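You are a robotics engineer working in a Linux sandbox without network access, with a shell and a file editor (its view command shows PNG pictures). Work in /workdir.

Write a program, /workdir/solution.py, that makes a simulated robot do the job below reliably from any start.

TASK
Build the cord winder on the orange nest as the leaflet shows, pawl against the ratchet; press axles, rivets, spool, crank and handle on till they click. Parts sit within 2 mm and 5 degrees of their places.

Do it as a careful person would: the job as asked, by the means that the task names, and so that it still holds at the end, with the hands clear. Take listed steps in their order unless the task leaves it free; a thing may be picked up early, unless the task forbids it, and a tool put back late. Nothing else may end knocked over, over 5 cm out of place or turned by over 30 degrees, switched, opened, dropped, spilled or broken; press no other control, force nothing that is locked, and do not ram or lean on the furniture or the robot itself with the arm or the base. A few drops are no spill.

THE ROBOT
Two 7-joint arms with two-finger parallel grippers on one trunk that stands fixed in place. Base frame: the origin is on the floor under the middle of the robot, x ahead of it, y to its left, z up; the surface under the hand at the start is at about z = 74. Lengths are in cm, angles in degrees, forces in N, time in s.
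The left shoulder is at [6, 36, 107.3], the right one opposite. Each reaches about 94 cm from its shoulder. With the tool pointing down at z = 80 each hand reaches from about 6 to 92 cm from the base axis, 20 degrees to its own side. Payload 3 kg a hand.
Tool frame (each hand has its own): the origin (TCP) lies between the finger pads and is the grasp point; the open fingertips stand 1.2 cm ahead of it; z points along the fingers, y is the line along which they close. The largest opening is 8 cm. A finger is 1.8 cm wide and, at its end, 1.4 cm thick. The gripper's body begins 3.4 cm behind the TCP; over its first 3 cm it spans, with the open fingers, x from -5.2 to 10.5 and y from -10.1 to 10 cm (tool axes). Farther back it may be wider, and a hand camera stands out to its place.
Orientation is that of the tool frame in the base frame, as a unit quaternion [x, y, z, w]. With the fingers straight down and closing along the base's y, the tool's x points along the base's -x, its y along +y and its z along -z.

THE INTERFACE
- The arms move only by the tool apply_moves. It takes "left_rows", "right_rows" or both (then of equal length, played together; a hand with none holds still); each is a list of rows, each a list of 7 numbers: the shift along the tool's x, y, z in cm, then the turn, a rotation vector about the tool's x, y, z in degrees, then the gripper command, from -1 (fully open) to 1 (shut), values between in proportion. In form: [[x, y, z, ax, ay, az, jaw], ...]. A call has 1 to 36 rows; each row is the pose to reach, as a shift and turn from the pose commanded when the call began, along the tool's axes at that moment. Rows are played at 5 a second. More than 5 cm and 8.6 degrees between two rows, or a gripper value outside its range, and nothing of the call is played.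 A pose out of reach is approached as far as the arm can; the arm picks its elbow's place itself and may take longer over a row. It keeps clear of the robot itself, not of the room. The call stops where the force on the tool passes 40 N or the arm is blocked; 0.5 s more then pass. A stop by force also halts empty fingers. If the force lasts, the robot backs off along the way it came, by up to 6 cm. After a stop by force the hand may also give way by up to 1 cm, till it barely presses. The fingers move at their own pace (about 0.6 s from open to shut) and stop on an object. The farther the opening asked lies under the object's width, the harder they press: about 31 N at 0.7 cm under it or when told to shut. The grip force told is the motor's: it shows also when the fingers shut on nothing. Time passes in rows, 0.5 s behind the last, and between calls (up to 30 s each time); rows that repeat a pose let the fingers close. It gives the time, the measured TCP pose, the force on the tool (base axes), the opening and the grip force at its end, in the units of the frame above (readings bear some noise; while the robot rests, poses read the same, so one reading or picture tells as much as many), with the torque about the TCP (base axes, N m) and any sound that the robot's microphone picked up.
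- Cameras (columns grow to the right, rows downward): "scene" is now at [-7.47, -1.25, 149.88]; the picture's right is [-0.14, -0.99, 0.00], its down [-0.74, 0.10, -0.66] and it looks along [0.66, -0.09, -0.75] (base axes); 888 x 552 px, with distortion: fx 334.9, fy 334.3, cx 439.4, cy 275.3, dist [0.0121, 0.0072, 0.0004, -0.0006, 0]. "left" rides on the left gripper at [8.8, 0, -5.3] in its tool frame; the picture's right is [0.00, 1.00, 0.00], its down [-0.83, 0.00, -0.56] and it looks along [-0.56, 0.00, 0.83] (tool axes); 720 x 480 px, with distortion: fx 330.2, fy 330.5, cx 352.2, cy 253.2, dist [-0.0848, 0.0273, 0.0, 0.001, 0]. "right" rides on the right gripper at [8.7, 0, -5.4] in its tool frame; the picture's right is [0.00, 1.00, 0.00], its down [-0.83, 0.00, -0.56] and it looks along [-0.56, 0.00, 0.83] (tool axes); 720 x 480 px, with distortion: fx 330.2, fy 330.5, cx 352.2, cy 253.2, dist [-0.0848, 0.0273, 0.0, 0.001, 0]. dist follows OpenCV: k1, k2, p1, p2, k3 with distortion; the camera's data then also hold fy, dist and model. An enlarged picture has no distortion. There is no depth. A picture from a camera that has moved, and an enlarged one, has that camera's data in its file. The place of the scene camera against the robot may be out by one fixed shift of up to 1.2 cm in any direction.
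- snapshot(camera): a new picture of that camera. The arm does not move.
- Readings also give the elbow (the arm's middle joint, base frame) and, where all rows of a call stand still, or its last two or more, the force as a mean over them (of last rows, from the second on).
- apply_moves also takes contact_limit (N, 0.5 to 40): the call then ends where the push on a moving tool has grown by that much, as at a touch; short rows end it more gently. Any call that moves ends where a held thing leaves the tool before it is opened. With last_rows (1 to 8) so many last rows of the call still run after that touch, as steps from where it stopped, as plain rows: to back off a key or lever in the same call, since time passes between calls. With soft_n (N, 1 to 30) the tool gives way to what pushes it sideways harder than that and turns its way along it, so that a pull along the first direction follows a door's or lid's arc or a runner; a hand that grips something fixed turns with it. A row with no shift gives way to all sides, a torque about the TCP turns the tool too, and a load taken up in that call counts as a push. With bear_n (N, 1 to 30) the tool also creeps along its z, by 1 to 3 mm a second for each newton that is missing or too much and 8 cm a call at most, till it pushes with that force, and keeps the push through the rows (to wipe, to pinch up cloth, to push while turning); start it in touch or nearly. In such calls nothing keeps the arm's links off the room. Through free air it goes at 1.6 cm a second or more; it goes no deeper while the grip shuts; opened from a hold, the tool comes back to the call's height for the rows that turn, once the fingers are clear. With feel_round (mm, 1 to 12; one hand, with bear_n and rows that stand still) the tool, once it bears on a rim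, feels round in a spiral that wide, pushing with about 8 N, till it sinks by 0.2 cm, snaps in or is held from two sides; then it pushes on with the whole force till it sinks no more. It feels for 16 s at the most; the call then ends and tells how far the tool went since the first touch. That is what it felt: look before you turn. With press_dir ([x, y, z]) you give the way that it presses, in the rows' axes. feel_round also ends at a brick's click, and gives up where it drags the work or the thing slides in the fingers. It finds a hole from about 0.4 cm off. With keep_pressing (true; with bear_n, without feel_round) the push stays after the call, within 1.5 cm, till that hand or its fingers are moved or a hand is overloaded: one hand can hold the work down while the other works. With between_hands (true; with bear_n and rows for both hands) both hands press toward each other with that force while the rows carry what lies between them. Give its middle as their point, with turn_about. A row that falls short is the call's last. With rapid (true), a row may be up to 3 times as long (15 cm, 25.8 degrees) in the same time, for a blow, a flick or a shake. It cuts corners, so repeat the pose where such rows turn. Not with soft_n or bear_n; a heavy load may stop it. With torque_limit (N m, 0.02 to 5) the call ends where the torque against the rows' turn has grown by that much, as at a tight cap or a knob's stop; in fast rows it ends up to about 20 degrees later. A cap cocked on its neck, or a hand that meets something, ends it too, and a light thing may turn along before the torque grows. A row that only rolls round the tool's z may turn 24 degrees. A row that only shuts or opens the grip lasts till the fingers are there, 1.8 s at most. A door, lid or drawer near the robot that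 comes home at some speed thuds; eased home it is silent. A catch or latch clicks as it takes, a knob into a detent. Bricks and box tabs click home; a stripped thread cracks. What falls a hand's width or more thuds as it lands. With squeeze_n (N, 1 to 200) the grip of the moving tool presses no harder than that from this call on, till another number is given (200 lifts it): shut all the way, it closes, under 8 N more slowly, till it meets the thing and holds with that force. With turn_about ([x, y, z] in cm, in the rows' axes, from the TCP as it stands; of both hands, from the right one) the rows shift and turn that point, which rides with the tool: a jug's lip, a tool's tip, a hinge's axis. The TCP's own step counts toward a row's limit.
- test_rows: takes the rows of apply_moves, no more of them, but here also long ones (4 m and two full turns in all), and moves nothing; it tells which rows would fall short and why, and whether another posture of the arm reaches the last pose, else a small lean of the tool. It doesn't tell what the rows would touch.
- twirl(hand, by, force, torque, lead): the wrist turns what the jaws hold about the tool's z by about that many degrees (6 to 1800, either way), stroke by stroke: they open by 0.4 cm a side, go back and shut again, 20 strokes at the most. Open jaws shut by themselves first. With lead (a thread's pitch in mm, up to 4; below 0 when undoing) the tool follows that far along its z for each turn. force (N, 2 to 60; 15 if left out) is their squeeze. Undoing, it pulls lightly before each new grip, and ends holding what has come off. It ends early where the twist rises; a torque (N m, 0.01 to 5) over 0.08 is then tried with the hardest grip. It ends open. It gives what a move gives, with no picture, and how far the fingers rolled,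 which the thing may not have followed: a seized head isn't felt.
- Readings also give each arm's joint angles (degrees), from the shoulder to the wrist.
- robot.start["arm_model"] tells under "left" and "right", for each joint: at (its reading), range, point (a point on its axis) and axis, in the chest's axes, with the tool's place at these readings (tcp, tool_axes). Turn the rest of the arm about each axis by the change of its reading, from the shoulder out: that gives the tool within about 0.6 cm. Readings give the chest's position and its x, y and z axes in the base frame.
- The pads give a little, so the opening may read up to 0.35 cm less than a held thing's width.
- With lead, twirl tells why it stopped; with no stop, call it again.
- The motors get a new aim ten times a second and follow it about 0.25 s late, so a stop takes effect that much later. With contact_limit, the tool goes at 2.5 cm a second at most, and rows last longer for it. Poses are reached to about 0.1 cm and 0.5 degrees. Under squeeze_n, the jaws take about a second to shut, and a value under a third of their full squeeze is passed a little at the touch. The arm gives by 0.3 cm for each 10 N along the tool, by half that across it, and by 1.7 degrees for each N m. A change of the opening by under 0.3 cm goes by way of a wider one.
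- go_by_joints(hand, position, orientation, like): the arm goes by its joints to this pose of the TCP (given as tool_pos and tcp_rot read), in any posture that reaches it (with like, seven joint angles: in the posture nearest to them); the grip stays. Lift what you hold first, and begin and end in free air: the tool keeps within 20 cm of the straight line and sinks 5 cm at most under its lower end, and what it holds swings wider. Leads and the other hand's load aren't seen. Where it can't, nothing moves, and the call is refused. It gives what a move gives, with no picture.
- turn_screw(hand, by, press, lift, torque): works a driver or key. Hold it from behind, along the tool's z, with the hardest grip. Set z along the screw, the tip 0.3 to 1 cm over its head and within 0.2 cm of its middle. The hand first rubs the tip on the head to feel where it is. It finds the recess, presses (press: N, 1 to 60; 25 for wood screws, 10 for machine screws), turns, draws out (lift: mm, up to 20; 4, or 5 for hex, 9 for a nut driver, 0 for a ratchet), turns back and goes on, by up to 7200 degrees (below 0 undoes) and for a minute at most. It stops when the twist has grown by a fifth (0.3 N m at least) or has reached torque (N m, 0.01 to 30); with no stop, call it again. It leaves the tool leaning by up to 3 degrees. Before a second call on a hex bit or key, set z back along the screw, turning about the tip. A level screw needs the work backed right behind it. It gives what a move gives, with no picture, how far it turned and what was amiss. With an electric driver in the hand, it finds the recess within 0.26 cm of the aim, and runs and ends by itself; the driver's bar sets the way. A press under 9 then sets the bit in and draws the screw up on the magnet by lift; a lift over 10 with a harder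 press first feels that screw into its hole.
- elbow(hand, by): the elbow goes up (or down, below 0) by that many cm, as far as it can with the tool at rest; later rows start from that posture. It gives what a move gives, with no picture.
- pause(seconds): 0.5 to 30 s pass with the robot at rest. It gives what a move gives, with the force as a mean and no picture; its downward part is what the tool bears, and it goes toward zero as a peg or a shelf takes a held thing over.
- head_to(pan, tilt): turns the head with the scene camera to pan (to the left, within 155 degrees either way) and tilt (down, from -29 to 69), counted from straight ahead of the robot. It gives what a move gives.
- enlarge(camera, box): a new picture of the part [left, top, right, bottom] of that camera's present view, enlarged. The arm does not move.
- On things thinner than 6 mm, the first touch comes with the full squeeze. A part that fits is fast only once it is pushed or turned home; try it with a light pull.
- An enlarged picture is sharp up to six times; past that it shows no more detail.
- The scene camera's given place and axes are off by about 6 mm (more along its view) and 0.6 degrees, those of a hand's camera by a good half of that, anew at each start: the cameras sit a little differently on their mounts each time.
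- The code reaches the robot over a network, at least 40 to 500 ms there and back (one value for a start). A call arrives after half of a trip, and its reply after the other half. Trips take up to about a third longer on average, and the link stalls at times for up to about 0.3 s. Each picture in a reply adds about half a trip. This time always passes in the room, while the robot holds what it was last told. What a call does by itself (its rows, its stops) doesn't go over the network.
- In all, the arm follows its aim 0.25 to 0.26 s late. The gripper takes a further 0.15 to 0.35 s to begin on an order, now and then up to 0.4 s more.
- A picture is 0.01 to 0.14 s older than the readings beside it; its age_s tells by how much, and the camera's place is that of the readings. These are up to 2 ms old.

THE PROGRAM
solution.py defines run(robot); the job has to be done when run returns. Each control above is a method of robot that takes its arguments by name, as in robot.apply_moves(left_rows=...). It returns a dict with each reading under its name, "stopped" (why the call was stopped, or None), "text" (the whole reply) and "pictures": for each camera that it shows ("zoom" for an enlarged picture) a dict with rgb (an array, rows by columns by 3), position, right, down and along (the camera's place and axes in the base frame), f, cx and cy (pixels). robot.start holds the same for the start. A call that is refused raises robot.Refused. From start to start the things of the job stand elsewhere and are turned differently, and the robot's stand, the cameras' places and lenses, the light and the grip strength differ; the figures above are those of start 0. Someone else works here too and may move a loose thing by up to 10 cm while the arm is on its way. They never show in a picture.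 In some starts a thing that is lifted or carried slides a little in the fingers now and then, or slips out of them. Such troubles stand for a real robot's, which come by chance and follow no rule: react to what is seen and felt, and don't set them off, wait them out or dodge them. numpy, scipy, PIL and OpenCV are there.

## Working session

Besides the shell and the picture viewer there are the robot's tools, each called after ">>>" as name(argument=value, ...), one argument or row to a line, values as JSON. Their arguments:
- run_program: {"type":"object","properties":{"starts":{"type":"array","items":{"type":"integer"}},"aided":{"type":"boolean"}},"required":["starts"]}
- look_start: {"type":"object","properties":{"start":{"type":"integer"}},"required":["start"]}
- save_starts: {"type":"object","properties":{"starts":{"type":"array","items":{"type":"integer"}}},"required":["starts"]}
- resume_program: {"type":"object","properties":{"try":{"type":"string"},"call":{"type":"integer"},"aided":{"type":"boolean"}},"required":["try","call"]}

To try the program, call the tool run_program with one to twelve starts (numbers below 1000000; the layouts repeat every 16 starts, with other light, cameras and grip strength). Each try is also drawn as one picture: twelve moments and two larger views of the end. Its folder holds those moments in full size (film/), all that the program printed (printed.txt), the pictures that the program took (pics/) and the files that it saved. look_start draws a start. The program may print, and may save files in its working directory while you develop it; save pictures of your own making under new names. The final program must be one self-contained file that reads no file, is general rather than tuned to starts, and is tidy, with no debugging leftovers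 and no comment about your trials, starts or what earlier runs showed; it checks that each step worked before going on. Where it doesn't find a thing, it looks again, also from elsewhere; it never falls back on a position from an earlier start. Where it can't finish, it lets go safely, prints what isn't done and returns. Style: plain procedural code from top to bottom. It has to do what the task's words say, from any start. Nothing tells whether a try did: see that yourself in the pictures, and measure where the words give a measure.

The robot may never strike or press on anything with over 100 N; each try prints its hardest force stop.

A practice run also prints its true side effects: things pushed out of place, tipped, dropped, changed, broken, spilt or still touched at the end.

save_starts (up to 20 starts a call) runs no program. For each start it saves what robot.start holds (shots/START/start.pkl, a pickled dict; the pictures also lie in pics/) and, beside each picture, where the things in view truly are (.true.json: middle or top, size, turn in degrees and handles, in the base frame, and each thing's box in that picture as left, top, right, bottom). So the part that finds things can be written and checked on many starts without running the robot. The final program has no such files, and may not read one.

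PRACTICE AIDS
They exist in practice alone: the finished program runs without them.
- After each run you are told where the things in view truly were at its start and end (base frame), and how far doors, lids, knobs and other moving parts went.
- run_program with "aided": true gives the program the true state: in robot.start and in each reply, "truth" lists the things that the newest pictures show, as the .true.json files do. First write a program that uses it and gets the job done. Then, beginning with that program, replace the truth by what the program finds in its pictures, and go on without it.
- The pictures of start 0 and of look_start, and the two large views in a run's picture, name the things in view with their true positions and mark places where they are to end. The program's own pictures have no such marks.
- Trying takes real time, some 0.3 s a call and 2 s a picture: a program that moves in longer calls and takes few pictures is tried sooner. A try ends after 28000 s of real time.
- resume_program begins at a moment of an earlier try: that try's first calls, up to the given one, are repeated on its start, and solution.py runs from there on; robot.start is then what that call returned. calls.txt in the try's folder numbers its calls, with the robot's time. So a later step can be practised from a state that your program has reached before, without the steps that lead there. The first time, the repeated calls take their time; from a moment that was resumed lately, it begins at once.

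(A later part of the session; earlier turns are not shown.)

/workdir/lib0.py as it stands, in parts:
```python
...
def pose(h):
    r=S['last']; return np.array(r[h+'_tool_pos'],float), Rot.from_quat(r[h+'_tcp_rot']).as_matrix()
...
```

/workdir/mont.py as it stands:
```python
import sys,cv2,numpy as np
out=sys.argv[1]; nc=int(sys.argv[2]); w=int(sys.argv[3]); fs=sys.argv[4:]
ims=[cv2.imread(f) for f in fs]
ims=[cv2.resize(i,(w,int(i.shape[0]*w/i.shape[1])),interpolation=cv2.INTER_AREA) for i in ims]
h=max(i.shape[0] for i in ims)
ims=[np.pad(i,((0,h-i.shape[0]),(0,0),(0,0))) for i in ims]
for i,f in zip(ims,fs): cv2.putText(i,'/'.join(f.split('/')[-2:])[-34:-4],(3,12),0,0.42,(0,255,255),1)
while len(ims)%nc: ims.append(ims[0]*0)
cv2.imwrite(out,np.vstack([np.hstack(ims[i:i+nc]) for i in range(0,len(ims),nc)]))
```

```bash
cd /workdir
mkdir -p src; cat > src/10_base.py <<'E'
"""Builds the cord winder on the orange nest in the order of the leaflet."""
import cv2
import numpy as np
from scipy.optimize import least_squares
from scipy.spatial.transform import Rotation

SIDE = {"left": 1, "right": -1}
OTHER = {"left": "right", "right": "left"}
PLATE = 1.2
TIP = 1.2
SCREWS = np.array([[x, y, 0.07] for x in (-9.2, 9.2) for y in (-4.0, 4.0)])

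W = {}


class Trouble(Exception):
    """A step that did not work."""


# ---------------------------------------------------------------- frames

def unit(v):
    return np.asarray(v, float) / np.linalg.norm(v)


def turn(vector):
    """The 4 x 4 frame of a rotation vector in degrees."""
    T = np.eye(4)
    T[:3, :3] = cv2.Rodrigues(np.radians(np.asarray(vector, float)))[0]
    return T


def shift(*vector):
    T = np.eye(4)
    T[:3, 3] = np.ravel(vector)
    return T


def spin(degrees):
    return turn([0, 0, degrees])


def inverse(T):
    out = np.eye(4)
    out[:3, :3] = T[:3, :3].T
    out[:3, 3] = -T[:3, :3].T @ T[:3, 3]
    return out


def apply(T, points):
    return np.asarray(points, float) @ T[:3, :3].T + T[:3, 3]


def rotation_of(T):
    return Rotation.from_matrix(T[:3, :3]).as_rotvec(degrees=True)


def angle_between(a, b):
    return np.degrees(np.arccos(np.clip(unit(a) @ unit(b), -1, 1)))


def swing(a, b):
    """The shortest turn that takes direction a to direction b."""
    axis = np.cross(a, b)
    if np.linalg.norm(axis) < 1e-9:
        axis = np.cross(a, [0.6, 0.8, 0.01])
    return turn(unit(axis) * angle_between(a, b))


def heading(T):
    return np.degrees(np.arctan2(T[1, 0], T[0, 0]))


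def wrap(angle, period=360.0):
    return (angle + period / 2) % period - period / 2


def blend(A, B, share):
    """The frame that lies that share of the way from A to B."""
    T = A @ turn(rotation_of(inverse(A) @ B) * share)
    T[:3, 3] = A[:3, 3] + (B[:3, 3] - A[:3, 3]) * share
    return T


UP = np.array([0.0, 0.0, 1.0])
DOWN = turn([0, 180, 0])
LENS = shift(8.67, 0, -5.3) @ turn([0, -34.2, 0]) @ spin(90)


# ---------------------------------------------------------------- moving

def tool_frame(position, yaw=0.0, pitch=0.0):
    """The tool pointing down, pitched away from its camera's side and then turned."""
    return shift(position) @ spin(yaw) @ turn([0, -pitch, 0]) @ DOWN


def tool(hand):
    """The measured pose of a tool."""
    T = shift(W["reply"][hand + "_tool_pos"])
    T[:3, :3] = Rotation.from_quat(W["reply"][hand + "_tcp_rot"]).as_matrix()
    return T


def lean_and_yaw(hand, T):
    """Splits a tool pose into its lean from straight down and its yaw within the wrist's range."""
    lean = swing(-UP, T[:3, 2])
    middle = bearing(hand, T[:3, 3]) - 45 * SIDE[hand]
    return rotation_of(lean), middle + wrap(heading(inverse(lean) @ T @ DOWN) - middle)


def bearing(hand, point):
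    """The direction of a point from a shoulder."""
    away = point - W["shoulder"][hand]
    return np.degrees(np.arctan2(away[1], away[0]))


def play(hand, poses, jaws=None, **options):
    """Plays tool poses as rows and keeps track of the commanded pose."""
    if jaws is None:
        jaws = [W["opening"][hand]] * len(poses)
    for first in range(0, len(poses), 36):
        rows, last = [], np.zeros(3)
        for T, opening in zip(poses[first:first + 36], jaws[first:first + 36]):
            step = inverse(W["aim"][hand]) @ T
            last = rotation_of(step)
            rows.append([float(v) for v in (*step[:3, 3], *last, np.clip(1 - opening / 4, -1, 1))])
        reply = W["reply"] = W["robot"].apply_moves(**{hand + "_rows": rows}, **options)
        W["aim"][hand], W["opening"][hand] = T, opening
        miss = inverse(T) @ tool(hand)
        log("play", hand, len(rows), options, np.round(tool(hand)[:3, 3], 2), "miss", np.round(tool(hand)[:3, 3] - T[:3, 3], 2), "F", reply[hand + "_force"], "w", reply[hand + "_grip_width"], reply["stopped"] or "", extra(reply))  #DBG
        astray = np.linalg.norm(miss[:3, 3]) > 0.9 or np.linalg.norm(rotation_of(miss)) > 1.2
        if reply["stopped"] or astray or "bear_n" in options or "soft_n" in options:
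            W["aim"][hand] = tool(hand)
        if reply["stopped"]:
            break
    return reply


def path(hand, A, B, step):
    """Poses from A to B in a straight line, the yaw kept within the wrist's range."""
    (lean_a, yaw_a), (lean_b, yaw_b) = lean_and_yaw(hand, A), lean_and_yaw(hand, B)
    if np.linalg.norm(rotation_of(inverse(A) @ B)) < 20:
        yaw_b = yaw_a + wrap(yaw_b - yaw_a)
    turning = abs(yaw_b - yaw_a) + np.linalg.norm(lean_b - lean_a)
    count = int(max(1, np.ceil(np.linalg.norm(B[:3, 3] - A[:3, 3]) / step), np.ceil(turning / 8)))
    return [shift(A[:3, 3] + (B[:3, 3] - A[:3, 3]) * s) @ turn(lean_a + (lean_b - lean_a) * s)
            @ spin(yaw_a + (yaw_b - yaw_a) * s) @ DOWN for s in np.arange(1, count + 1) / count]


def move(hand, *stations, step=4.5, rest=0, **options):
    """Moves a tool through the given poses."""
    poses = [W["aim"][hand]]
    for T in stations:
        poses += path(hand, poses[-1], T, step)
    poses = poses[1:] + [poses[-1]] * rest
    chunk = 20
    for first in range(0, len(poses), chunk):
        reply = play(hand, poses[first:first + chunk], **options)
        if reply["stopped"]:
            break
    return reply


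def park(hand):
    """Takes a hand out of the way, to its own side."""
    home = tool_frame([42, 42 * SIDE[hand], W["table"] + 30])
    here = W["aim"][hand]
    if np.linalg.norm(here[:3, 3] - home[:3, 3]) > 2:
        move(hand, shift(0, 0, max(0, W["table"] + 18 - here[2, 3])) @ here, home)


def wrist_spare(hand, T):
    """How much reach an arm has left at a tool pose, in cm."""
    flange = T[:3, 3] - 20.7 * T[:3, 2] - W["shoulder"][hand]
    across = flange - T[:3, 2] * (flange @ T[:3, 2])
    return 71.9 - np.linalg.norm(flange - 8.8 * unit(across))


def reachable(hand, T, spare=0.8):
    yaw = lean_and_yaw(hand, T)[1] - bearing(hand, T[:3, 3]) + 45 * SIDE[hand]
    return wrist_spare(hand, T) > spare and abs(yaw) < 148


# ---------------------------------------------------------------- cameras

def project(view, points):
    local = apply(inverse(view["T"]), points)
    return local[..., :2] / np.maximum(local[..., 2:], 0.1) * view["f"] + view["centre"]


def rays(view, pixels):
    flat = (np.asarray(pixels, float) - view["centre"]) / view["f"]
    return np.concatenate([flat, np.ones_like(flat[..., :1])], -1) @ view["T"][:3, :3].T


def on_plane(view, pixels, z):
    ray = rays(view, pixels)
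    return view["T"][:3, 3] + ray * (z - view["T"][2, 3]) / ray[..., 2:]


def sample(image, pixels, border=cv2.BORDER_REPLICATE):
    """The image at the given pixels, for an array of pixels of any shape."""
    pixels = np.asarray(pixels, np.float32)
    flat = pixels.reshape(-1, 2)
    padded = np.zeros((len(flat) // 1024 + 1) * 1024 * 2, np.float32)
    padded[:flat.size] = flat.ravel()
    out = cv2.remap(image, padded.reshape(-1, 1024, 2), None, cv2.INTER_LINEAR, borderMode=border)
    return out.reshape(-1, *image.shape[2:])[:len(flat)].reshape(*pixels.shape[:-1], *image.shape[2:])


def in_picture(view, pixels, margin=0):
    height, width = view["rgb"].shape[:2]
    return ((pixels >= margin) & (pixels <= np.array([width - 1, height - 1]) - margin)).all(-1)


def correct(view):
    """Puts the calibration of its camera into a picture's pose."""
    camera = W["camera"][view["camera"]]
    given = shift(camera["shift"]) @ view["given"]
    view["tool"] = given @ inverse(camera["lens"])
    view["T"] = given @ camera["error"]
    return view


def shoot(camera, point=None, radius=None):
    """An undistorted picture of the whole view, or of the surroundings of a point."""
    picture = W["robot"].start["pictures"][camera]
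    height, width = picture["rgb"].shape[:2]
    box = [0, 0, width, height]
    if point is not None:
        lens = tool(camera) @ W["camera"][camera]["lens"] @ W["camera"][camera]["error"]
        local = apply(inverse(lens), point)
        flat = local[:2] / local[2]
        middle = flat * (1 + picture["dist"][0] * (flat @ flat)) * picture["f"] + [picture["cx"], picture["cy"]]
        half = np.clip(radius * picture["f"] * np.linalg.norm(local) / local[2] ** 2, height / 12, height / 2)
        half = half * np.array([width / height, 1])
        middle = np.clip(middle, half, [width, height] - half)
        box = [int(round(v)) for v in (*(middle - half), *(middle + half))]
    zoom = W["robot"].enlarge(camera=camera, box=box)["pictures"]["zoom"]
    given = shift(zoom["position"])
    given[:3, :3] = Rotation.from_matrix(np.c_[zoom["right"], zoom["down"], zoom["along"]]).as_matrix()
    view = {"camera": camera, "given": given, "rgb": zoom["rgb"], "f": zoom["f"],
            "centre": np.array([zoom["cx"], zoom["cy"]])}
    if camera in SIDE:
        view["tcp"] = tool(camera)[:3, 3]
        view["opening"] = W["reply"][camera + "_grip_width"]
    keep(view)  #DBG
    return correct(view)


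def viewpoint(point, distance, yaw, pitch=0.0, off_axis=0.0):
    """The tool pose whose camera sees a point from that distance, so many degrees over the picture's middle."""
    T = tool_frame([0, 0, 0], yaw, pitch)
    seen = distance * np.array([0, -np.sin(np.radians(off_axis)), np.cos(np.radians(off_axis))])
    return shift(point - apply(T @ LENS, seen)) @ T


def top_view(view, frame, half, cell):
    """The picture as it falls on the x-y plane of a frame, rows along y and columns along x."""
    xs, ys = (np.arange(-h, h + cell / 2, cell) for h in half)
    points = np.stack([*np.meshgrid(xs, ys), np.zeros((len(ys), len(xs)))], -1)
    pixels = project(view, apply(frame, points))
    return sample(view["rgb"], pixels), in_picture(view, pixels), points


def begin(robot):
    W.clear()
    W.update(robot=robot, reply=robot.start, table=74.0, parts=[])
    chest = np.array(robot.start["chest position"])
    W["shoulder"] = {hand: chest + robot.start["arm_model"][hand]["point"][0] for hand in SIDE}
    W["aim"] = {hand: tool(hand) for hand in SIDE}
    W["opening"] = {hand: 8.0 for hand in SIDE}
    W["camera"] = {name: {"shift": np.zeros(3), "lens": LENS, "error": np.eye(4)} for name in (*SIDE, "scene")}
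E
cat > src/20_calib.py <<'E'


# ---------------------------------------------------------------- the nest and the cameras' mounts

def orange(rgb):
    hue, saturation, value = cv2.split(cv2.cvtColor(rgb, cv2.COLOR_RGB2HSV))
    return (hue >= 4) & (hue <= 16) & (saturation > 90) & (value > 70)


def nest_in(view):
    """The rough frame of the nest in a picture, x along it to the right, or None."""
    frame = shift(62, 0, W["table"] + PLATE)
    rgb, seen, points = top_view(view, frame, (32, 45), 0.2)
    mask = cv2.morphologyEx((orange(rgb) & seen).astype(np.uint8), cv2.MORPH_OPEN, np.ones((5, 5)))
    mask = cv2.morphologyEx(mask, cv2.MORPH_CLOSE, np.ones((7, 7)))
    best = None
    for contour in cv2.findContours(mask, cv2.RETR_EXTERNAL, cv2.CHAIN_APPROX_SIMPLE)[0]:
        middle, size, angle = cv2.minAreaRect(contour)
        if size[0] < size[1]:
            size, angle = size[::-1], angle + 90
        misfit = abs(size[0] * 0.2 - 20) + abs(size[1] * 0.2 - 9.8) + 5 * (1 - cv2.contourArea(contour) * 0.04 / 196)
        if misfit < 5 and (best is None or misfit < best[0]):
            best = misfit, frame @ shift(points[0, 0] + [middle[0] * 0.2, middle[1] * 0.2, 0]) \
                @ spin(wrap(angle + 90, 180) - 90)
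    return best and best[1]


def find_nest():
    for hand in SIDE:
        park(hand)
    nest = nest_in(shoot("scene"))
    for hand, y in (("right", -10), ("left", 10), ("right", -30), ("left", 30)):
        if nest is None:
            move(hand, tool_frame([52, y, W["table"] + 32]), rest=2)
            nest = nest_in(shoot(hand))
            park(hand)
    if nest is None:
        raise Trouble("the orange nest is not to be seen")
    return nest


def screw_in(view, point, reach):
    """The pixel of the middle of the nest's screw near a point, or None."""
    cell = 0.025
    rgb, seen, points = top_view(view, shift(point), (reach + 0.5, reach + 0.5), cell)
    radius = np.hypot(*np.meshgrid(np.arange(-20, 21) * cell, np.arange(-20, 21) * cell))
    washer = np.clip((0.3 - radius) / 0.04 + 0.5, 0, 1) - 0.8 * np.clip((0.11 - radius) / 0.04 + 0.5, 0, 1)
    match = cv2.matchTemplate(rgb[..., 2].astype(np.float32), washer.astype(np.float32), cv2.TM_CCOEFF_NORMED)
    _, score, _, (x, y) = cv2.minMaxLoc(match[1:-1, 1:-1])
    near = match[y:y + 3, x:x + 3]
    if score < 0.75 or near.max() > score or not seen[y:y + 42, x:x + 42].all():
        return None
    fine = [(a - c) / (2 * (a - 2 * b + c)) * cell for a, b, c in (near[1], near[:, 1])]
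    return project(view, point + points[y + 21, x + 21] + [*fine, 0])


def calibrate(nest):
    """Looks at the nest's screws from many sides, and so finds the nest and the cameras' true mounts."""
    views = []
    for hand in SIDE:
        own = []
        for yaw, pitch in ((0, 20), (-50, 8), (0, -12), (50, 0), (100, 12), (160, 25)):
            for lean in (pitch, pitch + 8, pitch - 8, pitch + 16, pitch - 16):
                T = viewpoint(nest[:3, 3], 29, -yaw * SIDE[hand], lean, 6)
                if reachable(hand, T, 2):
                    move(hand, T, rest=3)
                    own.append(shoot(hand, nest[:3, 3], 12))
                    break
        park(hand)
        terms = np.vstack([np.c_[np.eye(3), view["given"][:3, :3]] for view in own] + [np.eye(3, 6) * 0.05])
        gaps = np.r_[np.ravel([view["tcp"] - view["given"][:3, 3] for view in own]), np.zeros(3)]
        found = np.linalg.lstsq(terms, gaps, rcond=None)[0]
        lens = LENS.copy()
        lens[:3, 3] = -LENS[:3, :3] @ found[3:]
        W["camera"][hand].update(shift=found[:3], lens=lens)
        views += own
    return fit_mounts(nest, views)


def fit_mounts(nest, views):
    def take(values):
        for hand, own in zip(SIDE, values[:12].reshape(2, 6)):
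            W["camera"][hand]["error"] = shift(own[:3]) @ turn(own[3:])
        return shift(values[12:15]) @ nest @ spin(values[15])

    def misses(values):
        screws = apply(take(values), SCREWS)
        gaps = [(project(correct(view), screws[k]) - pixel) * 30 / view["f"] for view, k, pixel in sightings]
        return np.r_[np.ravel(gaps) / 0.012, values[:12] / 0.5, values[14] / 0.5]

    values = np.zeros(16)
    for reach, slack in ((2.0, 20), (0.4, 2)):
        screws = apply(take(values), SCREWS)
        sightings = [(view, k, screw_in(correct(view), screws[k], reach)) for view in views for k in range(4)]
        sightings = [sighting for sighting in sightings if sighting[2] is not None]
        if any(sum(view["camera"] == hand for view, _, _ in sightings) < 8 for hand in SIDE):
            raise Trouble("the nest's screws are not to be seen")
        for scale in (slack, 2):
            values = least_squares(misses, values, loss="soft_l1", f_scale=scale).x
        log("calib", len(sightings), "rms mm", np.round(np.sqrt(np.mean(misses(values)[:-13] ** 2)) * 0.12, 3), np.round(values, 3))  #DBG
    return take(values)
E
cat > dbg.py <<'E'


# ---------------------------------------------------------------- debug (dev build only)
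import pickle as _pickle, time as _time, os as _os
_T0 = _time.time()
_KEPT = []
_LOG = []


def log(*a):
    if not _LOG:
        _LOG.append(open("log.txt", "w") if W.get("robot") is not None else __import__("sys").stdout)
    with np.printoptions(suppress=True, linewidth=250):
        print("[%4.0f %5.0f v%d]" % (_time.time() - _T0, W.get("reply", {}).get("clock", 0), len(_KEPT)), *a, file=_LOG[0], flush=True)


def extra(reply):
    known = ("left", "right", "chest", "head", "clock", "stopped", "text", "truth", "pictures")
    return {k: v for k, v in reply.items() if not k.startswith(known)} or ""


def keep(view):
    _KEPT.append({k: v for k, v in view.items() if k != "rgb"})
    _pickle.dump((_KEPT, W["camera"]), open("views.pkl", "wb"))


def dump(name):
    _pickle.dump({k: v for k, v in W.items() if k != "robot"}, open(name + ".pkl", "wb"))
E
cat > build.py <<'E'
import sys,glob,re
# build.py [main.py] -> dev solution.py + core.py ; build.py final -> clean solution.py
src=''.join(open(f).read() for f in sorted(glob.glob('/workdir/src/*.py')))
open('/workdir/core.py','w').write(src+open('/workdir/dbg.py').read())
if len(sys.argv)>1 and sys.argv[1]=='final':
    open('/workdir/solution.py','w').write(''.join(l for l in src.splitlines(True) if '#DBG' not in l))
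elif len(sys.argv)>1 and sys.argv[1]=='core':
    pass
else:
    open('/workdir/solution.py','w').write(src+open('/workdir/dbg.py').read()+('\n\n'+open(sys.argv[1]).read() if len(sys.argv)>1 else ''))
E
cat > m_survey.py <<'E'
def run(robot):
    begin(robot)
    nest = find_nest()
    log(nest[:3,3], heading(nest))
    nest = W["nest"] = calibrate(nest)
    log(nest[:3,3], heading(nest), W["camera"])
    W["n0"] = len(_KEPT)
    for hand in SIDE:
        s = SIDE[hand]
        for dx, dy, yaw, pitch in ((-22, 33, 0, 0), (-22, 11, 0, 0), (0, 11, 0, 0), (0, 33, 0, 0), (6, 33, 180, -12), (6, 11, 180, -12), (-14, 11, 180, -12), (-14, 33, 180, -12)):
            p = nest[:3, 3] + [dx, dy * s, 22]
            T = tool_frame(p, -yaw * s, pitch)
            while not reachable(hand, T, 2) and T[0, 3] > 40:
                T[0, 3] -= 1
            move(hand, T, rest=3)
            shoot(hand)
        park(hand)
    dump("W")
E
python3 build.py m_survey.py
```

```text
(no output)
```

>>> run_program(
  starts=[14],
  aided=true,
)

```text
start 14: the program ran to its end; ended at 140 s after 68 calls; force stops 0; side effects: none; picture: runs/008_start14/film.png
truly, at the start (base frame, cm): white gear case middle [77.1, 10.6, 75.7], turned -90.0 degrees; clear gear cover middle [76.0, -13.0, 75.3], turned -100.0 degrees; blue drive gear middle [58.2, 4.4, 77.0], turned 139.0 degrees; green idler gear middle [63.8, 19.4, 75.8], turned -151.0 degrees; yellow ratchet gear middle [49.6, -2.9, 75.8], turned -169.0 degrees; long black pawl middle [56.6, 24.4, 75.9], turned -158.0 degrees; brass spacer middle [59.8, 28.7, 75.6], turned -146.0 degrees; brass spacer middle [51.3, 11.9, 74.4], turned 95.0 degrees; steel axle middle [73.3, 33.0, 75.7], turned -101.0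 degrees; steel axle middle [72.4, 21.8, 74.4], turned 69.0 degrees; steel axle middle [39.6, 3.9, 75.7], turned -154.0 degrees; steel axle middle [66.3, 12.5, 75.7], turned -45.0 degrees; black push rivet middle [60.9, 13.2, 74.9], turned 87.0 degrees; black push rivet middle [52.5, 6.8, 74.9], turned 11.0 degrees; black push rivet middle [66.7, 36.4, 74.9], turned -16.0 degrees; black push rivet middle [70.3, 10.3, 74.9], turned -146.0 degrees
truly, at the end (base frame, cm): white gear case middle [77.1, 10.6, 75.7], turned -90.0 degrees; clear gear cover middle [76.0, -13.0, 75.3], turned -100.0 degrees; blue drive gear middle [58.2, 4.4, 77.0], turned 139.0 degrees; green idler gear middle [63.8, 19.4, 75.8], turned -151.0 degrees; yellow ratchet gear middle [49.6, -2.9, 75.8], turned -169.0 degrees; long black pawl middle [56.6, 24.4, 75.9], turned -158.0 degrees; brass spacer middle [59.8, 28.7, 75.6], turned -146.0 degrees; brass spacer middle [51.3, 11.9, 74.4], turned 95.0 degrees; steel axle middle [73.3, 33.0, 75.7], turned -101.0 degrees; steel axle middle [72.4, 21.8, 74.4], turned 69.0 degrees; steel axle middle [39.6, 3.9, 75.7], turned -154.0 degrees; steel axle middle [66.3, 12.5, 75.7], turned -45.0 degrees; black push rivet middle [60.9, 13.2, 74.9], turned 87.0 degrees; black push rivet middle [52.5, 6.8, 74.9], turned 11.0 degrees; black push rivet middle [66.7, 36.4, 74.9], turned -16.0 degrees; black push rivet middle [70.3, 10.3, 74.9], turned -146.0 degrees
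```

```bash
cd /workdir; d=$(ls -d runs/*|tail -1); cat $d/printed.txt; cut -c1-170 $d/log.txt | grep -v "^ " | awk 'NR<12 || !/play/ || /stop|short/'; python3 mont.py pics/a.png 4 360 $(ls $d/pics/*zoom.png | tail -16)
```

```text
[   1     3 v0] play left 7 {} [ 41.88  42.13 104.  ] miss [-0.12  0.13  0.  ] F [0.5, 0.2, -0.1] w 8.03  
[   2     6 v0] play right 8 {} [ 42.07 -41.94 103.93] miss [ 0.07  0.06 -0.07] F [-0.2, 0.0, 0.1] w 7.99  
[   3     6 v1] [59.7  2.3 75.2] -90.0
[   5    11 v1] play left 13 {} [47.91  2.25 92.76] miss [-0.13 -0.05  0.25] F [-0.7, -0.7, -0.4] w 8.03  
[   7    15 v2] play left 12 {} [54.6  -3.73 94.75] miss [-0.08 -0.05  0.19] F [0.8, -0.8, -0.8] w 8.03  
[   9    19 v3] play left 12 {} [58.92  2.38 96.02] miss [-0.07  0.08 -0.04] F [0.4, 0.6, 0.1] w 8.03  
[  11    23 v4] play left 11 {} [56.41  6.08 95.52] miss [-0.05 -0.08  0.06] F [0.2, 0.4, 0.9] w 8.03  
[  12    27 v5] play left 11 {} [61.28 11.32 93.95] miss [-0.01  0.02 -0.02] F [-0.2, 0.0, 0.7] w 8.03  
[  14    31 v6] play left 13 {} [69.63  5.94 93.1 ] miss [-0.16 -0.03 -0.  ] F [0.0, 0.9, 0.1] w 8.03  
[  17    37 v7] play left 20 {} [ 46.7   35.62 101.99] miss [-0.13 -0.11 -0.11] F [0.3, -0.6, 1.0] w 8.03  
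[  18    38 v7] play left 4 {} [ 42.02  42.12 103.95] miss [ 0.02  0.12 -0.05] F [0.2, -0.3, 0.3] w 8.03  
[  33    70 v13] calib 47 rms mm 0.144 [ 0.311  0.085  0.511 -0.129  0.093  0.155  0.241 -0.436  0.175  0.051  0.187  0.056 -0.675 -0.785  0.022 -0.242]
[  33    70 v13] calib 47 rms mm 0.143 [ 0.312  0.083  0.51  -0.133  0.089  0.16   0.242 -0.435  0.174  0.052  0.186  0.063 -0.675 -0.785  0.024 -0.248]
[  33    70 v13] [59.0250079   1.51533595 75.2242196 ] -90.24833674810603 {'left': {'shift': array([0.0300062 , 0.01660865, 0.00683133]), 'lens': array([[ 0.        , -0.
[  65   137 v28] play right 8 {} [ 45.18 -27.17  97.18] miss [ 0.15  4.31 -0.04] F [0.2, -0.2, 0.3] w 7.99 stopped in row 6 (right hand): the arm was blocked (forearm on 
[  67   140 v29] play right 20 {} [ 44.45 -30.43  98.69] miss [ 1.69  8.01 -3.67] F [-0.3, 0.7, 0.0] w 7.99 stopped in row 8 (right hand): the arm was blocked (forearm on
```

```bash
cd /workdir; d=$(ls -d runs/*|tail -1); tail -14 $d/log.txt | cut -c1-260; grep -A14 "'shift'" $d/log.txt | grep -o "'shift': array([^)]*)"
```

```text
[  46    97 v19] play left 8 {} [44.87 12.63 96.89] miss [-0.16  0.11 -0.33] F [1.0, 0.2, -1.0] w 8.03  
[  47   100 v20] play left 8 {} [44.8  34.52 96.87] miss [-0.23  0.   -0.35] F [0.2, 0.7, -0.2] w 8.03  
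[  50   106 v21] play left 20 {} [ 42.62  40.53 102.6 ] miss [-0.01  0.09  0.01] F [0.5, 0.2, -0.3] w 8.03  
[  51   108 v21] play left 5 {} [ 42.02  42.07 104.02] miss [0.02 0.07 0.02] F [-1.1, -1.3, -0.3] w 8.03  
[  51   110 v21] play right 6 {} [ 37.   -31.55  97.44] miss [-0.03 -0.07  0.22] F [-0.6, -0.8, -0.7] w 7.99  
[  53   113 v22] play right 8 {} [37.07 -9.53 97.19] miss [ 0.04 -0.05 -0.03] F [0.0, -1.2, -0.5] w 7.99  
[  55   116 v23] play right 8 {} [58.92 -9.61 97.07] miss [-0.11 -0.13 -0.15] F [0.5, -0.2, -0.1] w 7.99  
[  56   119 v24] play right 8 {} [ 58.82 -31.36  97.06] miss [-0.21  0.12 -0.16] F [-0.5, 0.4, -0.7] w 7.99  
[  59   125 v25] play right 20 {} [ 64.05 -31.46  97.23] miss [0.02 0.02 0.01] F [0.0, 0.0, -0.4] w 7.99  
[  60   127 v25] play right 7 {} [ 64.98 -31.62  97.22] miss [-0.05 -0.14 -0.  ] F [-0.3, 0.3, -0.3] w 7.99  
[  61   130 v26] play right 8 {} [64.73 -9.18 97.35] miss [-0.3   0.3   0.13] F [-0.4, -0.6, 0.0] w 7.99  
[  63   134 v27] play right 8 {} [45.   -9.48 97.25] miss [-0.03  0.    0.03] F [-0.3, 0.2, -0.4] w 7.99  
[  65   137 v28] play right 8 {} [ 45.18 -27.17  97.18] miss [ 0.15  4.31 -0.04] F [0.2, -0.2, 0.3] w 7.99 stopped in row 6 (right hand): the arm was blocked (forearm on something outside); the commanded pose is now the measured one {'the right forearm leant o
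[  67   140 v29] play right 20 {} [ 44.45 -30.43  98.69] miss [ 1.69  8.01 -3.67] F [-0.3, 0.7, 0.0] w 7.99 stopped in row 8 (right hand): the arm was blocked (forearm on something outside); the commanded pose is now the measured one {'the right forearm leant 
'shift': array([0.0300062 , 0.01660865, 0.00683133])
'shift': array([-0.0903687 ,  0.02229023,  0.07831579])
'shift': array([0., 0., 0.])
```

View /workdir/pics/a.png

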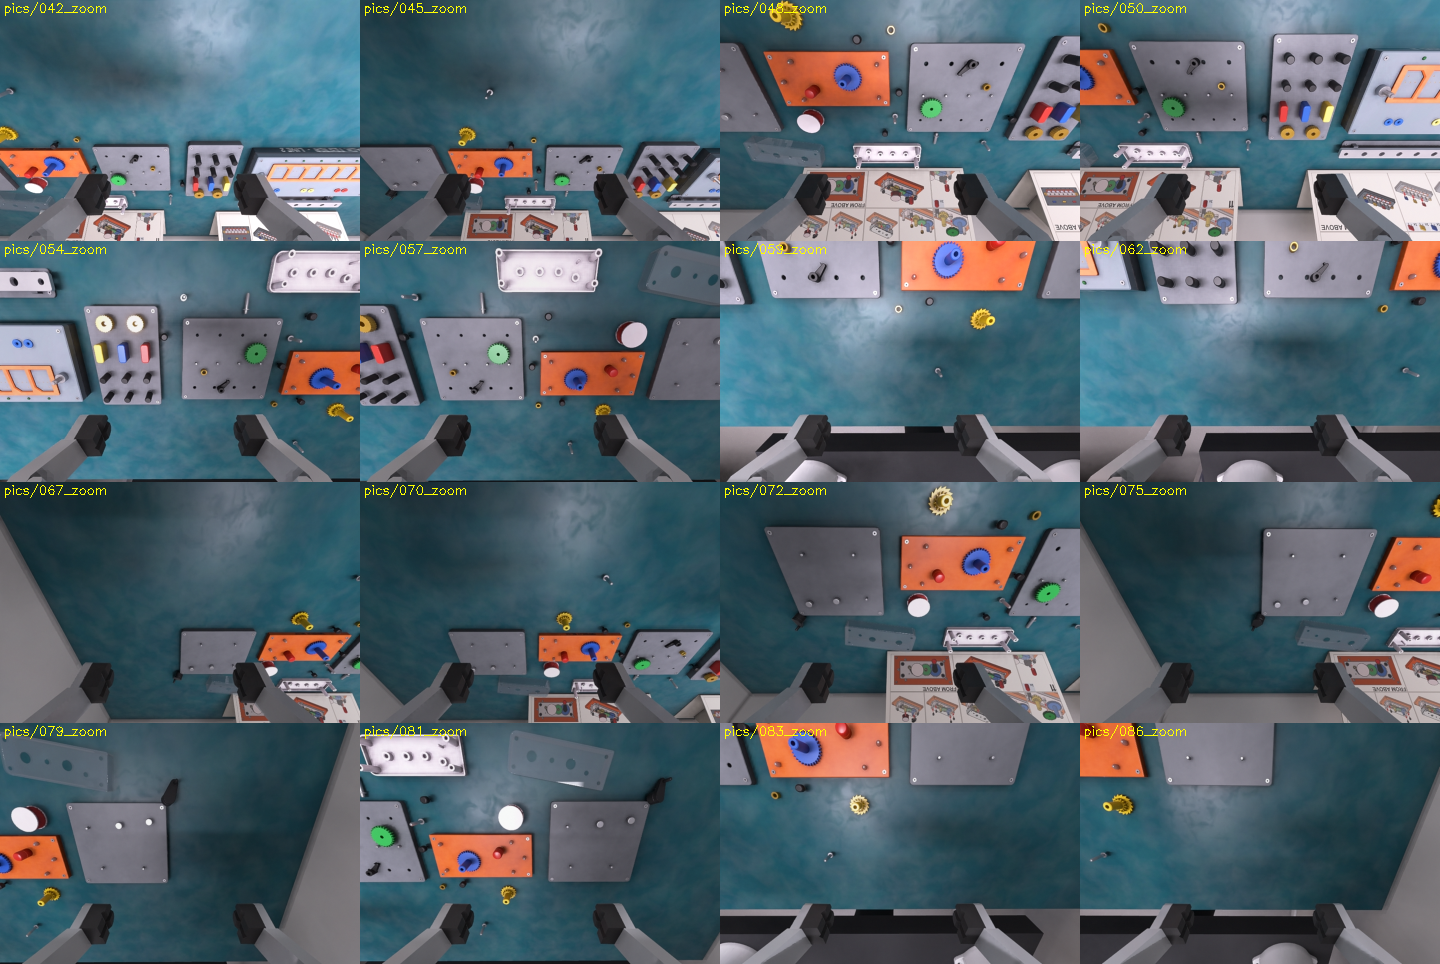

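```bash
cd /workdir; cat > dev.py <<'E'
import pickle,glob,os,json
import core
from core import *
np.set_printoptions(suppress=True,linewidth=170,precision=3)
def rundir(n): return glob.glob(f'/workdir/runs/{int(n):03d}_*')[0]
def load(n,name='W'):
    d=rundir(n)
    V,cam=pickle.load(open(d+'/views.pkl','rb'))
    W.clear()
    if os.path.exists(f'{d}/{name}.pkl'): W.update(pickle.load(open(f'{d}/{name}.pkl','rb')))
    W['camera']=cam
    fs=sorted(glob.glob(d+'/pics/*zoom.png'),key=lambda f:int(os.path.basename(f).split('_')[0]))[-len(V):]
    for v,f in zip(V,fs):
        v['file']=f; correct(v)
    return Lazy(V)
class Lazy(list):
    def __getitem__(s,i):
        r=list.__getitem__(s,i)
        for v in (r if isinstance(r,list) else [r]):
            if 'rgb' not in v: v['rgb']=cv2.imread(v['file'])[...,::-1].copy()
        return r
def truth(s):
    th={}
    for c in ['scene','left','right']:
        for t in json.load(open(f'/workdir/shots/{s%16}/pics/000_{c}.true.json'))['things']: th[(t['name'],tuple(t['centre']))]=t
    return list(th.values())
def show(ims,nc=3,w=480,name='a'):
    ims=[cv2.resize(np.ascontiguousarray(i),(w,int(i.shape[0]*w/i.shape[1])),interpolation=cv2.INTER_AREA if i.shape[1]>w else cv2.INTER_CUBIC) for i in ims]
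    ims=[np.dstack([i]*3) if i.ndim==2 else i for i in ims]
    h=max(i.shape[0] for i in ims); ims=[np.pad(i,((0,h-i.shape[0]),(0,0),(0,0))) for i in ims]
    while len(ims)%nc: ims.append(ims[0]*0)
    cv2.imwrite(f'/workdir/pics/{name}.png',np.vstack([np.hstack(ims[i:i+nc]) for i in range(0,len(ims),nc)])[...,::-1])
E
python3 -c "
from dev import *
V=load(8)
v=V[21]; print(on_plane(v,np.array([[0,110],[160,400]]),74))
v=V[25]; print(on_plane(v,np.array([[700,20],[565,400]]),74))
v=V[28]; print(on_plane(v,np.array([[700,150],[620,365],[300,372]]),74))
v=V[15]; print(on_plane(v,np.array([[168,338],[500,335]]),74))
"
sed -i 's/"w", reply\[hand + "_grip_width"\], reply/"w", reply[hand + "_grip_width"], "el", reply[hand + "_elbow"], reply[hand + "_joint angles"], reply/' src/10_base.py
cat > m.py <<'E'
def run(robot):
    begin(robot)
    park("left"); park("right")
    h="right"
    def el(by):
        r=W["reply"]=robot.elbow(hand=h,by=by); log("elbow",r[h+"_elbow"],r[h+"_joint angles"],r[h+"_tool_pos"],extra(r),r["stopped"])
    for p,yaw,pitch in [([50,-10,97],0,0),([50,-10,97],90,0),([50,-10,97],0,0),([50,-10,97],-60,0),([60,-10,97],0,0),([60,-10,97],180,0),([60,-10,97],180,-12),([60,-10,97],180,-30),([45,-10,97],180,-12)]:
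        move(h,tool_frame(p,yaw,pitch))
    el(20)
    move(h,tool_frame([45,-20,97],180,-12))
    el(20)
    move(h,tool_frame([45,-30,97],180,-12))
    el(20)
    move(h,tool_frame([45,-30,97],0,0))
    el(20)
    el(-3)
    el(20)
    T=tool_frame([55,-10,95],170,0)
    r=W["reply"]=robot.go_by_joints(hand=h,position=list(T[:3,3]),orientation=list(Rotation.from_matrix(T[:3,:3]).as_quat()),like=[28,0,0,120,0,60,-142]); log(r["text"])
E
python3 build.py m.py
```

```text
[[ 32.783 -60.876  74.   ]
 [ 76.236 -62.606  74.   ]]
[[ 80.562 -59.71   74.   ]
 [ 39.842 -59.311  74.   ]]
[[ 51.12  -59.481  74.   ]
 [ 25.977 -60.43   74.   ]
 [ 24.826 -20.994  74.   ]]
[[ 83.37  -12.432  74.   ]
 [ 82.944  32.623  74.   ]]
```

>>> run_program(
  starts=[14],
  aided=true,
)

```text
start 14: the program ran to its end; ended at 56 s after 23 calls; force stops 0; side effects: none; picture: runs/009_start14/film.png
truly, at the start (base frame, cm): white gear case middle [77.1, 10.6, 75.7], turned -90.0 degrees; clear gear cover middle [76.0, -13.0, 75.3], turned -100.0 degrees; blue drive gear middle [58.2, 4.4, 77.0], turned 139.0 degrees; green idler gear middle [63.8, 19.4, 75.8], turned -151.0 degrees; yellow ratchet gear middle [49.6, -2.9, 75.8], turned -169.0 degrees; long black pawl middle [56.6, 24.4, 75.9], turned -158.0 degrees; brass spacer middle [59.8, 28.7, 75.6], turned -146.0 degrees; brass spacer middle [51.3, 11.9, 74.4], turned 95.0 degrees; steel axle middle [73.3, 33.0, 75.7], turned -101.0 degrees; steel axle middle [72.4, 21.8, 74.4], turned 69.0 degrees; steel axle middle [39.6, 3.9, 75.7], turned -154.0 degrees; steel axle middle [66.3, 12.5, 75.7], turned -45.0 degrees; black push rivet middle [60.9, 13.2, 74.9], turned 87.0 degrees; black push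 rivet middle [52.5, 6.8, 74.9], turned 11.0 degrees; black push rivet middle [66.7, 36.4, 74.9], turned -16.0 degrees; black push rivet middle [70.3, 10.3, 74.9], turned -146.0 degrees
truly, at the end (base frame, cm): white gear case middle [77.1, 10.6, 75.7], turned -90.0 degrees; clear gear cover middle [76.0, -13.0, 75.3], turned -100.0 degrees; blue drive gear middle [58.2, 4.4, 77.0], turned 139.0 degrees; green idler gear middle [63.8, 19.4, 75.8], turned -151.0 degrees; yellow ratchet gear middle [49.6, -2.9, 75.8], turned -169.0 degrees; long black pawl middle [56.6, 24.4, 75.9], turned -158.0 degrees; brass spacer middle [59.8, 28.7, 75.6], turned -146.0 degrees; brass spacer middle [51.3, 11.9, 74.4], turned 95.0 degrees; steel axle middle [73.3, 33.0, 75.7], turned -101.0 degrees; steel axle middle [72.4, 21.8, 74.4], turned 69.0 degrees; steel axle middle [39.6, 3.9, 75.7], turned -154.0 degrees; steel axle middle [66.3, 12.5, 75.7], turned -45.0 degrees; black push rivet middle [60.9, 13.2, 74.9], turned 87.0 degrees; black push rivet middle [52.5, 6.8, 74.9], turned 11.0 degrees; black push rivet middle [66.7, 36.4, 74.9], turned -16.0 degrees; black push rivet middle [70.3, 10.3, 74.9], turned -146.0 degrees
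```

```bash
cd /workdir; d=$(ls -d runs/*|tail -1); cut -c1-330 $d/log.txt | sed 's/miss.*el \[/el [/' | grep -v "^left\|^chest\|^head\|force\|moment"; grep -o "the right forearm.*" runs/008*/log.txt
```

```text
[   1     2 v0] play left 7 {} [ 41.73  42.13 104.09] el [-3.56, 36.92, 138.49] [-2.0, -31.5, -7.6, 153.9, -4.6, 57.3, -5.9]  
[   2     5 v0] play right 8 {} [ 42.07 -41.85 104.  ] el [-3.57, -38.81, 138.36] [4.1, -31.3, -13.1, 153.5, -7.8, 57.3, -3.0]  
[   3     8 v0] play right 8 {} [ 49.92 -10.3   97.21] el [13.45, -31.8, 139.05] [20.4, 1.0, 9.9, 133.2, -0.2, 45.8, 30.5]  
[   5    12 v0] play right 12 {} [49.87 -9.98 97.05] el [13.91, -31.56, 138.81] [19.1, 1.5, 11.6, 132.8, -0.5, 46.0, -58.8]  
[   6    16 v0] play right 12 {} [49.9  -9.98 97.06] el [13.87, -31.43, 138.86] [20.1, 1.4, 10.6, 132.9, -0.5, 45.8, 31.4]  
[   8    18 v0] play right 8 {} [ 50.   -10.    97.04] el [13.73, -31.33, 138.82] [20.7, 1.6, 9.9, 132.7, -0.6, 45.9, 91.2]  
[  10    21 v0] play right 8 {} [59.98 -9.99 97.01] el [21.6, -30.37, 135.67] [14.9, 15.5, 11.4, 113.9, -3.8, 51.3, 27.9]  
[  13    26 v0] play right 20 {} [59.9  -9.97 96.93] el [22.43, -32.34, 135.53] [0.3, 16.8, 27.0, 114.3, -10.0, 51.0, -124.1]  
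[  15    28 v0] play right 3 {} [59.92 -9.99 96.99] el [22.36, -32.71, 135.27] [-2.7, 17.3, 30.1, 114.0, -11.1, 51.6, -146.9]  
[  16    29 v0] play right 2 {} [59.99 -9.94 97.  ] el [20.1, -32.48, 136.28] [-1.1, 12.9, 28.1, 122.5, -18.9, 36.8, -139.8]  
[  17    30 v0] play right 3 {} [ 60.06 -10.    97.08] el [18.85, -32.25, 137.42] [5.6, 10.0, 18.7, 129.8, -49.8, 19.3, -112.1]  
[  18    32 v0] play right 4 {} [ 45.02 -10.32  96.9 ] el [7.22, -32.32, 139.59] [9.6, -9.6, 25.3, 148.7, -5.7, 30.0, -140.4]  
[  20    34 v0] elbow [7.4, -32.32, 139.41] [9.7, -9.5, 25.3, 148.5, -5.7, 30.3, -140.5] [45.01, -10.3, 96.89]  None
[  21    35 v0] play right 3 {} [ 44.79 -20.28  96.93] el [3.83, -34.42, 139.62] [9.3, -17.9, 14.5, 158.0, -0.5, 28.2, -156.2]  
[  22    36 v0] elbow [3.83, -34.42, 139.62] [9.2, -17.8, 14.8, 157.8, -0.8, 28.3, -155.8] [44.81, -20.26, 96.94]  None
[  23    38 v0] play right 3 {} [ 44.77 -29.78  97.15] el [1.21, -36.19, 139.39] [6.5, -22.9, 3.3, 162.8, -1.3, 28.1, -169.5]  
[  24    39 v0] elbow [1.31, -35.96, 139.55] [6.4, -22.8, 3.5, 162.7, -1.5, 28.1, -169.2] [44.8, -29.75, 97.13]  None
[  28    44 v0] play right 20 {} [ 44.96 -30.02  97.09] el [2.71, -30.04, 139.37] [-20.6, -21.6, 31.0, 155.4, 15.5, 42.3, -38.2]  
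[  30    46 v0] play right 5 {} [ 44.99 -30.11  97.01] el [3.22, -29.04, 139.01] [-27.9, -22.0, 38.0, 153.7, 18.9, 45.5, -5.6]  
[  31    48 v0] elbow [3.61, -31.4, 139.54] [-16.9, -19.7, 26.5, 154.1, 12.4, 44.3, -0.6] [44.98, -30.13, 96.99]  None
[  32    50 v0] elbow [2.77, -22.94, 136.72] [-45.3, -29.7, 55.8, 152.6, 32.4, 50.0, -15.5] [45.0, -30.07, 96.98]  None
[  34    52 v0] elbow [3.75, -31.56, 139.45] [-15.5, -19.4, 25.1, 154.1, 11.7, 44.1, 0.0] [44.98, -30.09, 96.96]  None
[  37    56 v0] clock: 56.1
right_tool_pos: [54.97, -9.94, 95.04]
right_tcp_rot: [0.996, -0.086, -0.002, 0.001]
right_grip_width: 7.99
right_joint angles: [19.5, 10.2, 8.6, 124.7, -2.1, 45.4, -140.7]
right_elbow: [18.25, -30.51, 136.91]
the right forearm leant on something, up to 56 N': '', 'stops so far': 1}
the right forearm leant on something, up to 12 N': '', 'stops so far': 2}
```

```bash
cd /workdir
python3 build.py m_survey.py
```

```text
(no output)
```

>>> run_program(
  starts=[14],
  aided=true,
)

```text
start 14: the program ran to its end; ended at 140 s after 68 calls; force stops 0; side effects: none; picture: runs/010_start14/film.png
truly, at the start (base frame, cm): white gear case middle [77.1, 10.6, 75.7], turned -90.0 degrees; clear gear cover middle [76.0, -13.0, 75.3], turned -100.0 degrees; blue drive gear middle [58.2, 4.4, 77.0], turned 139.0 degrees; green idler gear middle [63.8, 19.4, 75.8], turned -151.0 degrees; yellow ratchet gear middle [49.6, -2.9, 75.8], turned -169.0 degrees; long black pawl middle [56.6, 24.4, 75.9], turned -158.0 degrees; brass spacer middle [59.8, 28.7, 75.6], turned -146.0 degrees; brass spacer middle [51.3, 11.9, 74.4], turned 95.0 degrees; steel axle middle [73.3, 33.0, 75.7], turned -101.0 degrees; steel axle middle [72.4, 21.8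, 74.4], turned 69.0 degrees; steel axle middle [39.6, 3.9, 75.7], turned -154.0 degrees; steel axle middle [66.3, 12.5, 75.7], turned -45.0 degrees; black push rivet middle [60.9, 13.2, 74.9], turned 87.0 degrees; black push rivet middle [52.5, 6.8, 74.9], turned 11.0 degrees; black push rivet middle [66.7, 36.4, 74.9], turned -16.0 degrees; black push rivet middle [70.3, 10.3, 74.9], turned -146.0 degrees
truly, at the end (base frame, cm): white gear case middle [77.1, 10.6, 75.7], turned -90.0 degrees; clear gear cover middle [76.0, -13.0, 75.3], turned -100.0 degrees; blue drive gear middle [58.2, 4.4, 77.0], turned 139.0 degrees; green idler gear middle [63.8, 19.4, 75.8], turned -151.0 degrees; yellow ratchet gear middle [49.6, -2.9, 75.8], turned -169.0 degrees; long black pawl middle [56.6, 24.4, 75.9], turned -158.0 degrees; brass spacer middle [59.8, 28.7, 75.6], turned -146.0 degrees; brass spacer middle [51.3, 11.9, 74.4], turned 95.0 degrees; steel axle middle [73.3, 33.0, 75.7], turned -101.0 degrees; steel axle middle [72.4, 21.8, 74.4], turned 69.0 degrees; steel axle middle [39.6, 3.9, 75.7], turned -154.0 degrees; steel axle middle [66.3, 12.5, 75.7], turned -45.0 degrees; black push rivet middle [60.9, 13.2, 74.9], turned 87.0 degrees; black push rivet middle [52.5, 6.8, 74.9], turned 11.0 degrees; black push rivet middle [66.7, 36.4, 74.9], turned -16.0 degrees; black push rivet middle [70.3, 10.3, 74.9], turned -146.0 degrees
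```

```bash
cd /workdir; d=$(ls -d runs/*|tail -1); grep "play right" $d/log.txt | sed 's/miss.*el \[/el [/' | cut -c18-150
```

```text
lay right 8 {} [ 42.07 -41.85 104.  ] el [-3.57, -38.81, 138.36] [4.1, -31.3, -13.1, 153.5, -7.8, 57.3, -3.0]  
lay right 14 {} [48.44  2.26 92.42] el [18.56, -28.11, 136.7] [20.5, 13.0, 22.1, 130.2, -40.4, 28.5, 75.9]  
lay right 12 {} [54.83  8.25 94.54] el [24.12, -23.49, 131.32] [27.2, 28.3, 19.2, 99.6, -20.9, 55.8, 106.4]  
lay right 12 {} [59.11  2.22 96.09] el [28.56, -28.09, 129.76] [9.6, 33.8, 30.2, 90.4, -9.5, 69.6, 40.8]  
play right 11 {} [56.53 -1.55 95.46] el [24.12, -31.1, 133.87] [-0.5, 22.6, 37.4, 111.7, -17.5, 51.3, -4.2]  
play right 11 {} [61.26 -6.72 94.04] el [27.27, -36.87, 132.18] [-19.3, 29.6, 48.4, 112.0, -14.1, 45.1, -65.6]  
play right 13 {} [69.75 -1.44 93.09] el [36.14, -30.47, 118.64] [-1.4, 59.3, 47.9, 62.1, -26.6, 82.8, -121.3]  
play right 20 {} [ 46.57 -35.05 102.24] el [3.14, -26.49, 138.53] [-41.2, -26.0, 40.8, 146.1, 20.8, 58.6, -42.9]  
play right 4 {} [ 41.85 -41.93 104.16] el [-0.07, -22.61, 136.23] [-46.8, -37.8, 35.6, 152.6, 24.1, 61.9, -29.0]  
play right 6 {} [ 36.96 -31.56  97.41] el [-6.61, -21.1, 133.49] [-32.4, -46.0, 45.0, 165.2, 37.4, 57.2, -20.0]  
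play right 8 {} [37.13 -9.54 97.1 ] el [-6.37, -20.58, 133.44] [-28.3, -39.9, 69.0, 148.6, 45.3, 57.6, 6.8]  
play right 8 {} [58.88 -9.59 97.1 ] el [13.7, -15.82, 131.53] [-90.1, -34.9, 109.4, 113.9, 38.9, 59.6, 1.1]  
play right 8 {} [ 58.82 -31.38  97.03] el [16.08, -21.78, 135.21] [-96.7, -26.8, 98.5, 127.2, 33.7, 53.7, -18.7]  
play right 20 {} [ 64.02 -31.49  97.19] el [18.29, -29.08, 136.53] [-123.7, -14.1, 127.8, 125.9, 17.1, 36.4, -157.4]  
play right 7 {} [ 64.98 -31.63  97.14] el [19.09, -29.8, 136.87] [-130.2, -13.8, 134.2, 125.4, 15.6, 33.8, -186.3]  
play right 8 {} [64.77 -9.14 97.36] el [19.14, -21.98, 134.01] [-117.6, -22.8, 140.7, 112.5, 14.0, 39.3, -163.3]  
play right 8 {} [44.99 -9.49 97.25] el [11.12, -37.06, 139.29] [-103.1, 10.8, 137.5, 146.4, -25.6, 34.2, -125.3]  
play right 8 {} [ 45.19 -27.38  97.16] el [5.72, -48.68, 137.24] [-122.4, 29.7, 130.7, 158.4, -42.7, 37.3, -137.0] stopped in row 6 (
play right 20 {} [ 44.98 -27.67  97.2 ] el [4.73, -47.46, 137.93] [-126.0, 28.7, 134.2, 158.8, -39.4, 36.8, -135.8] stopped in row 3 
```

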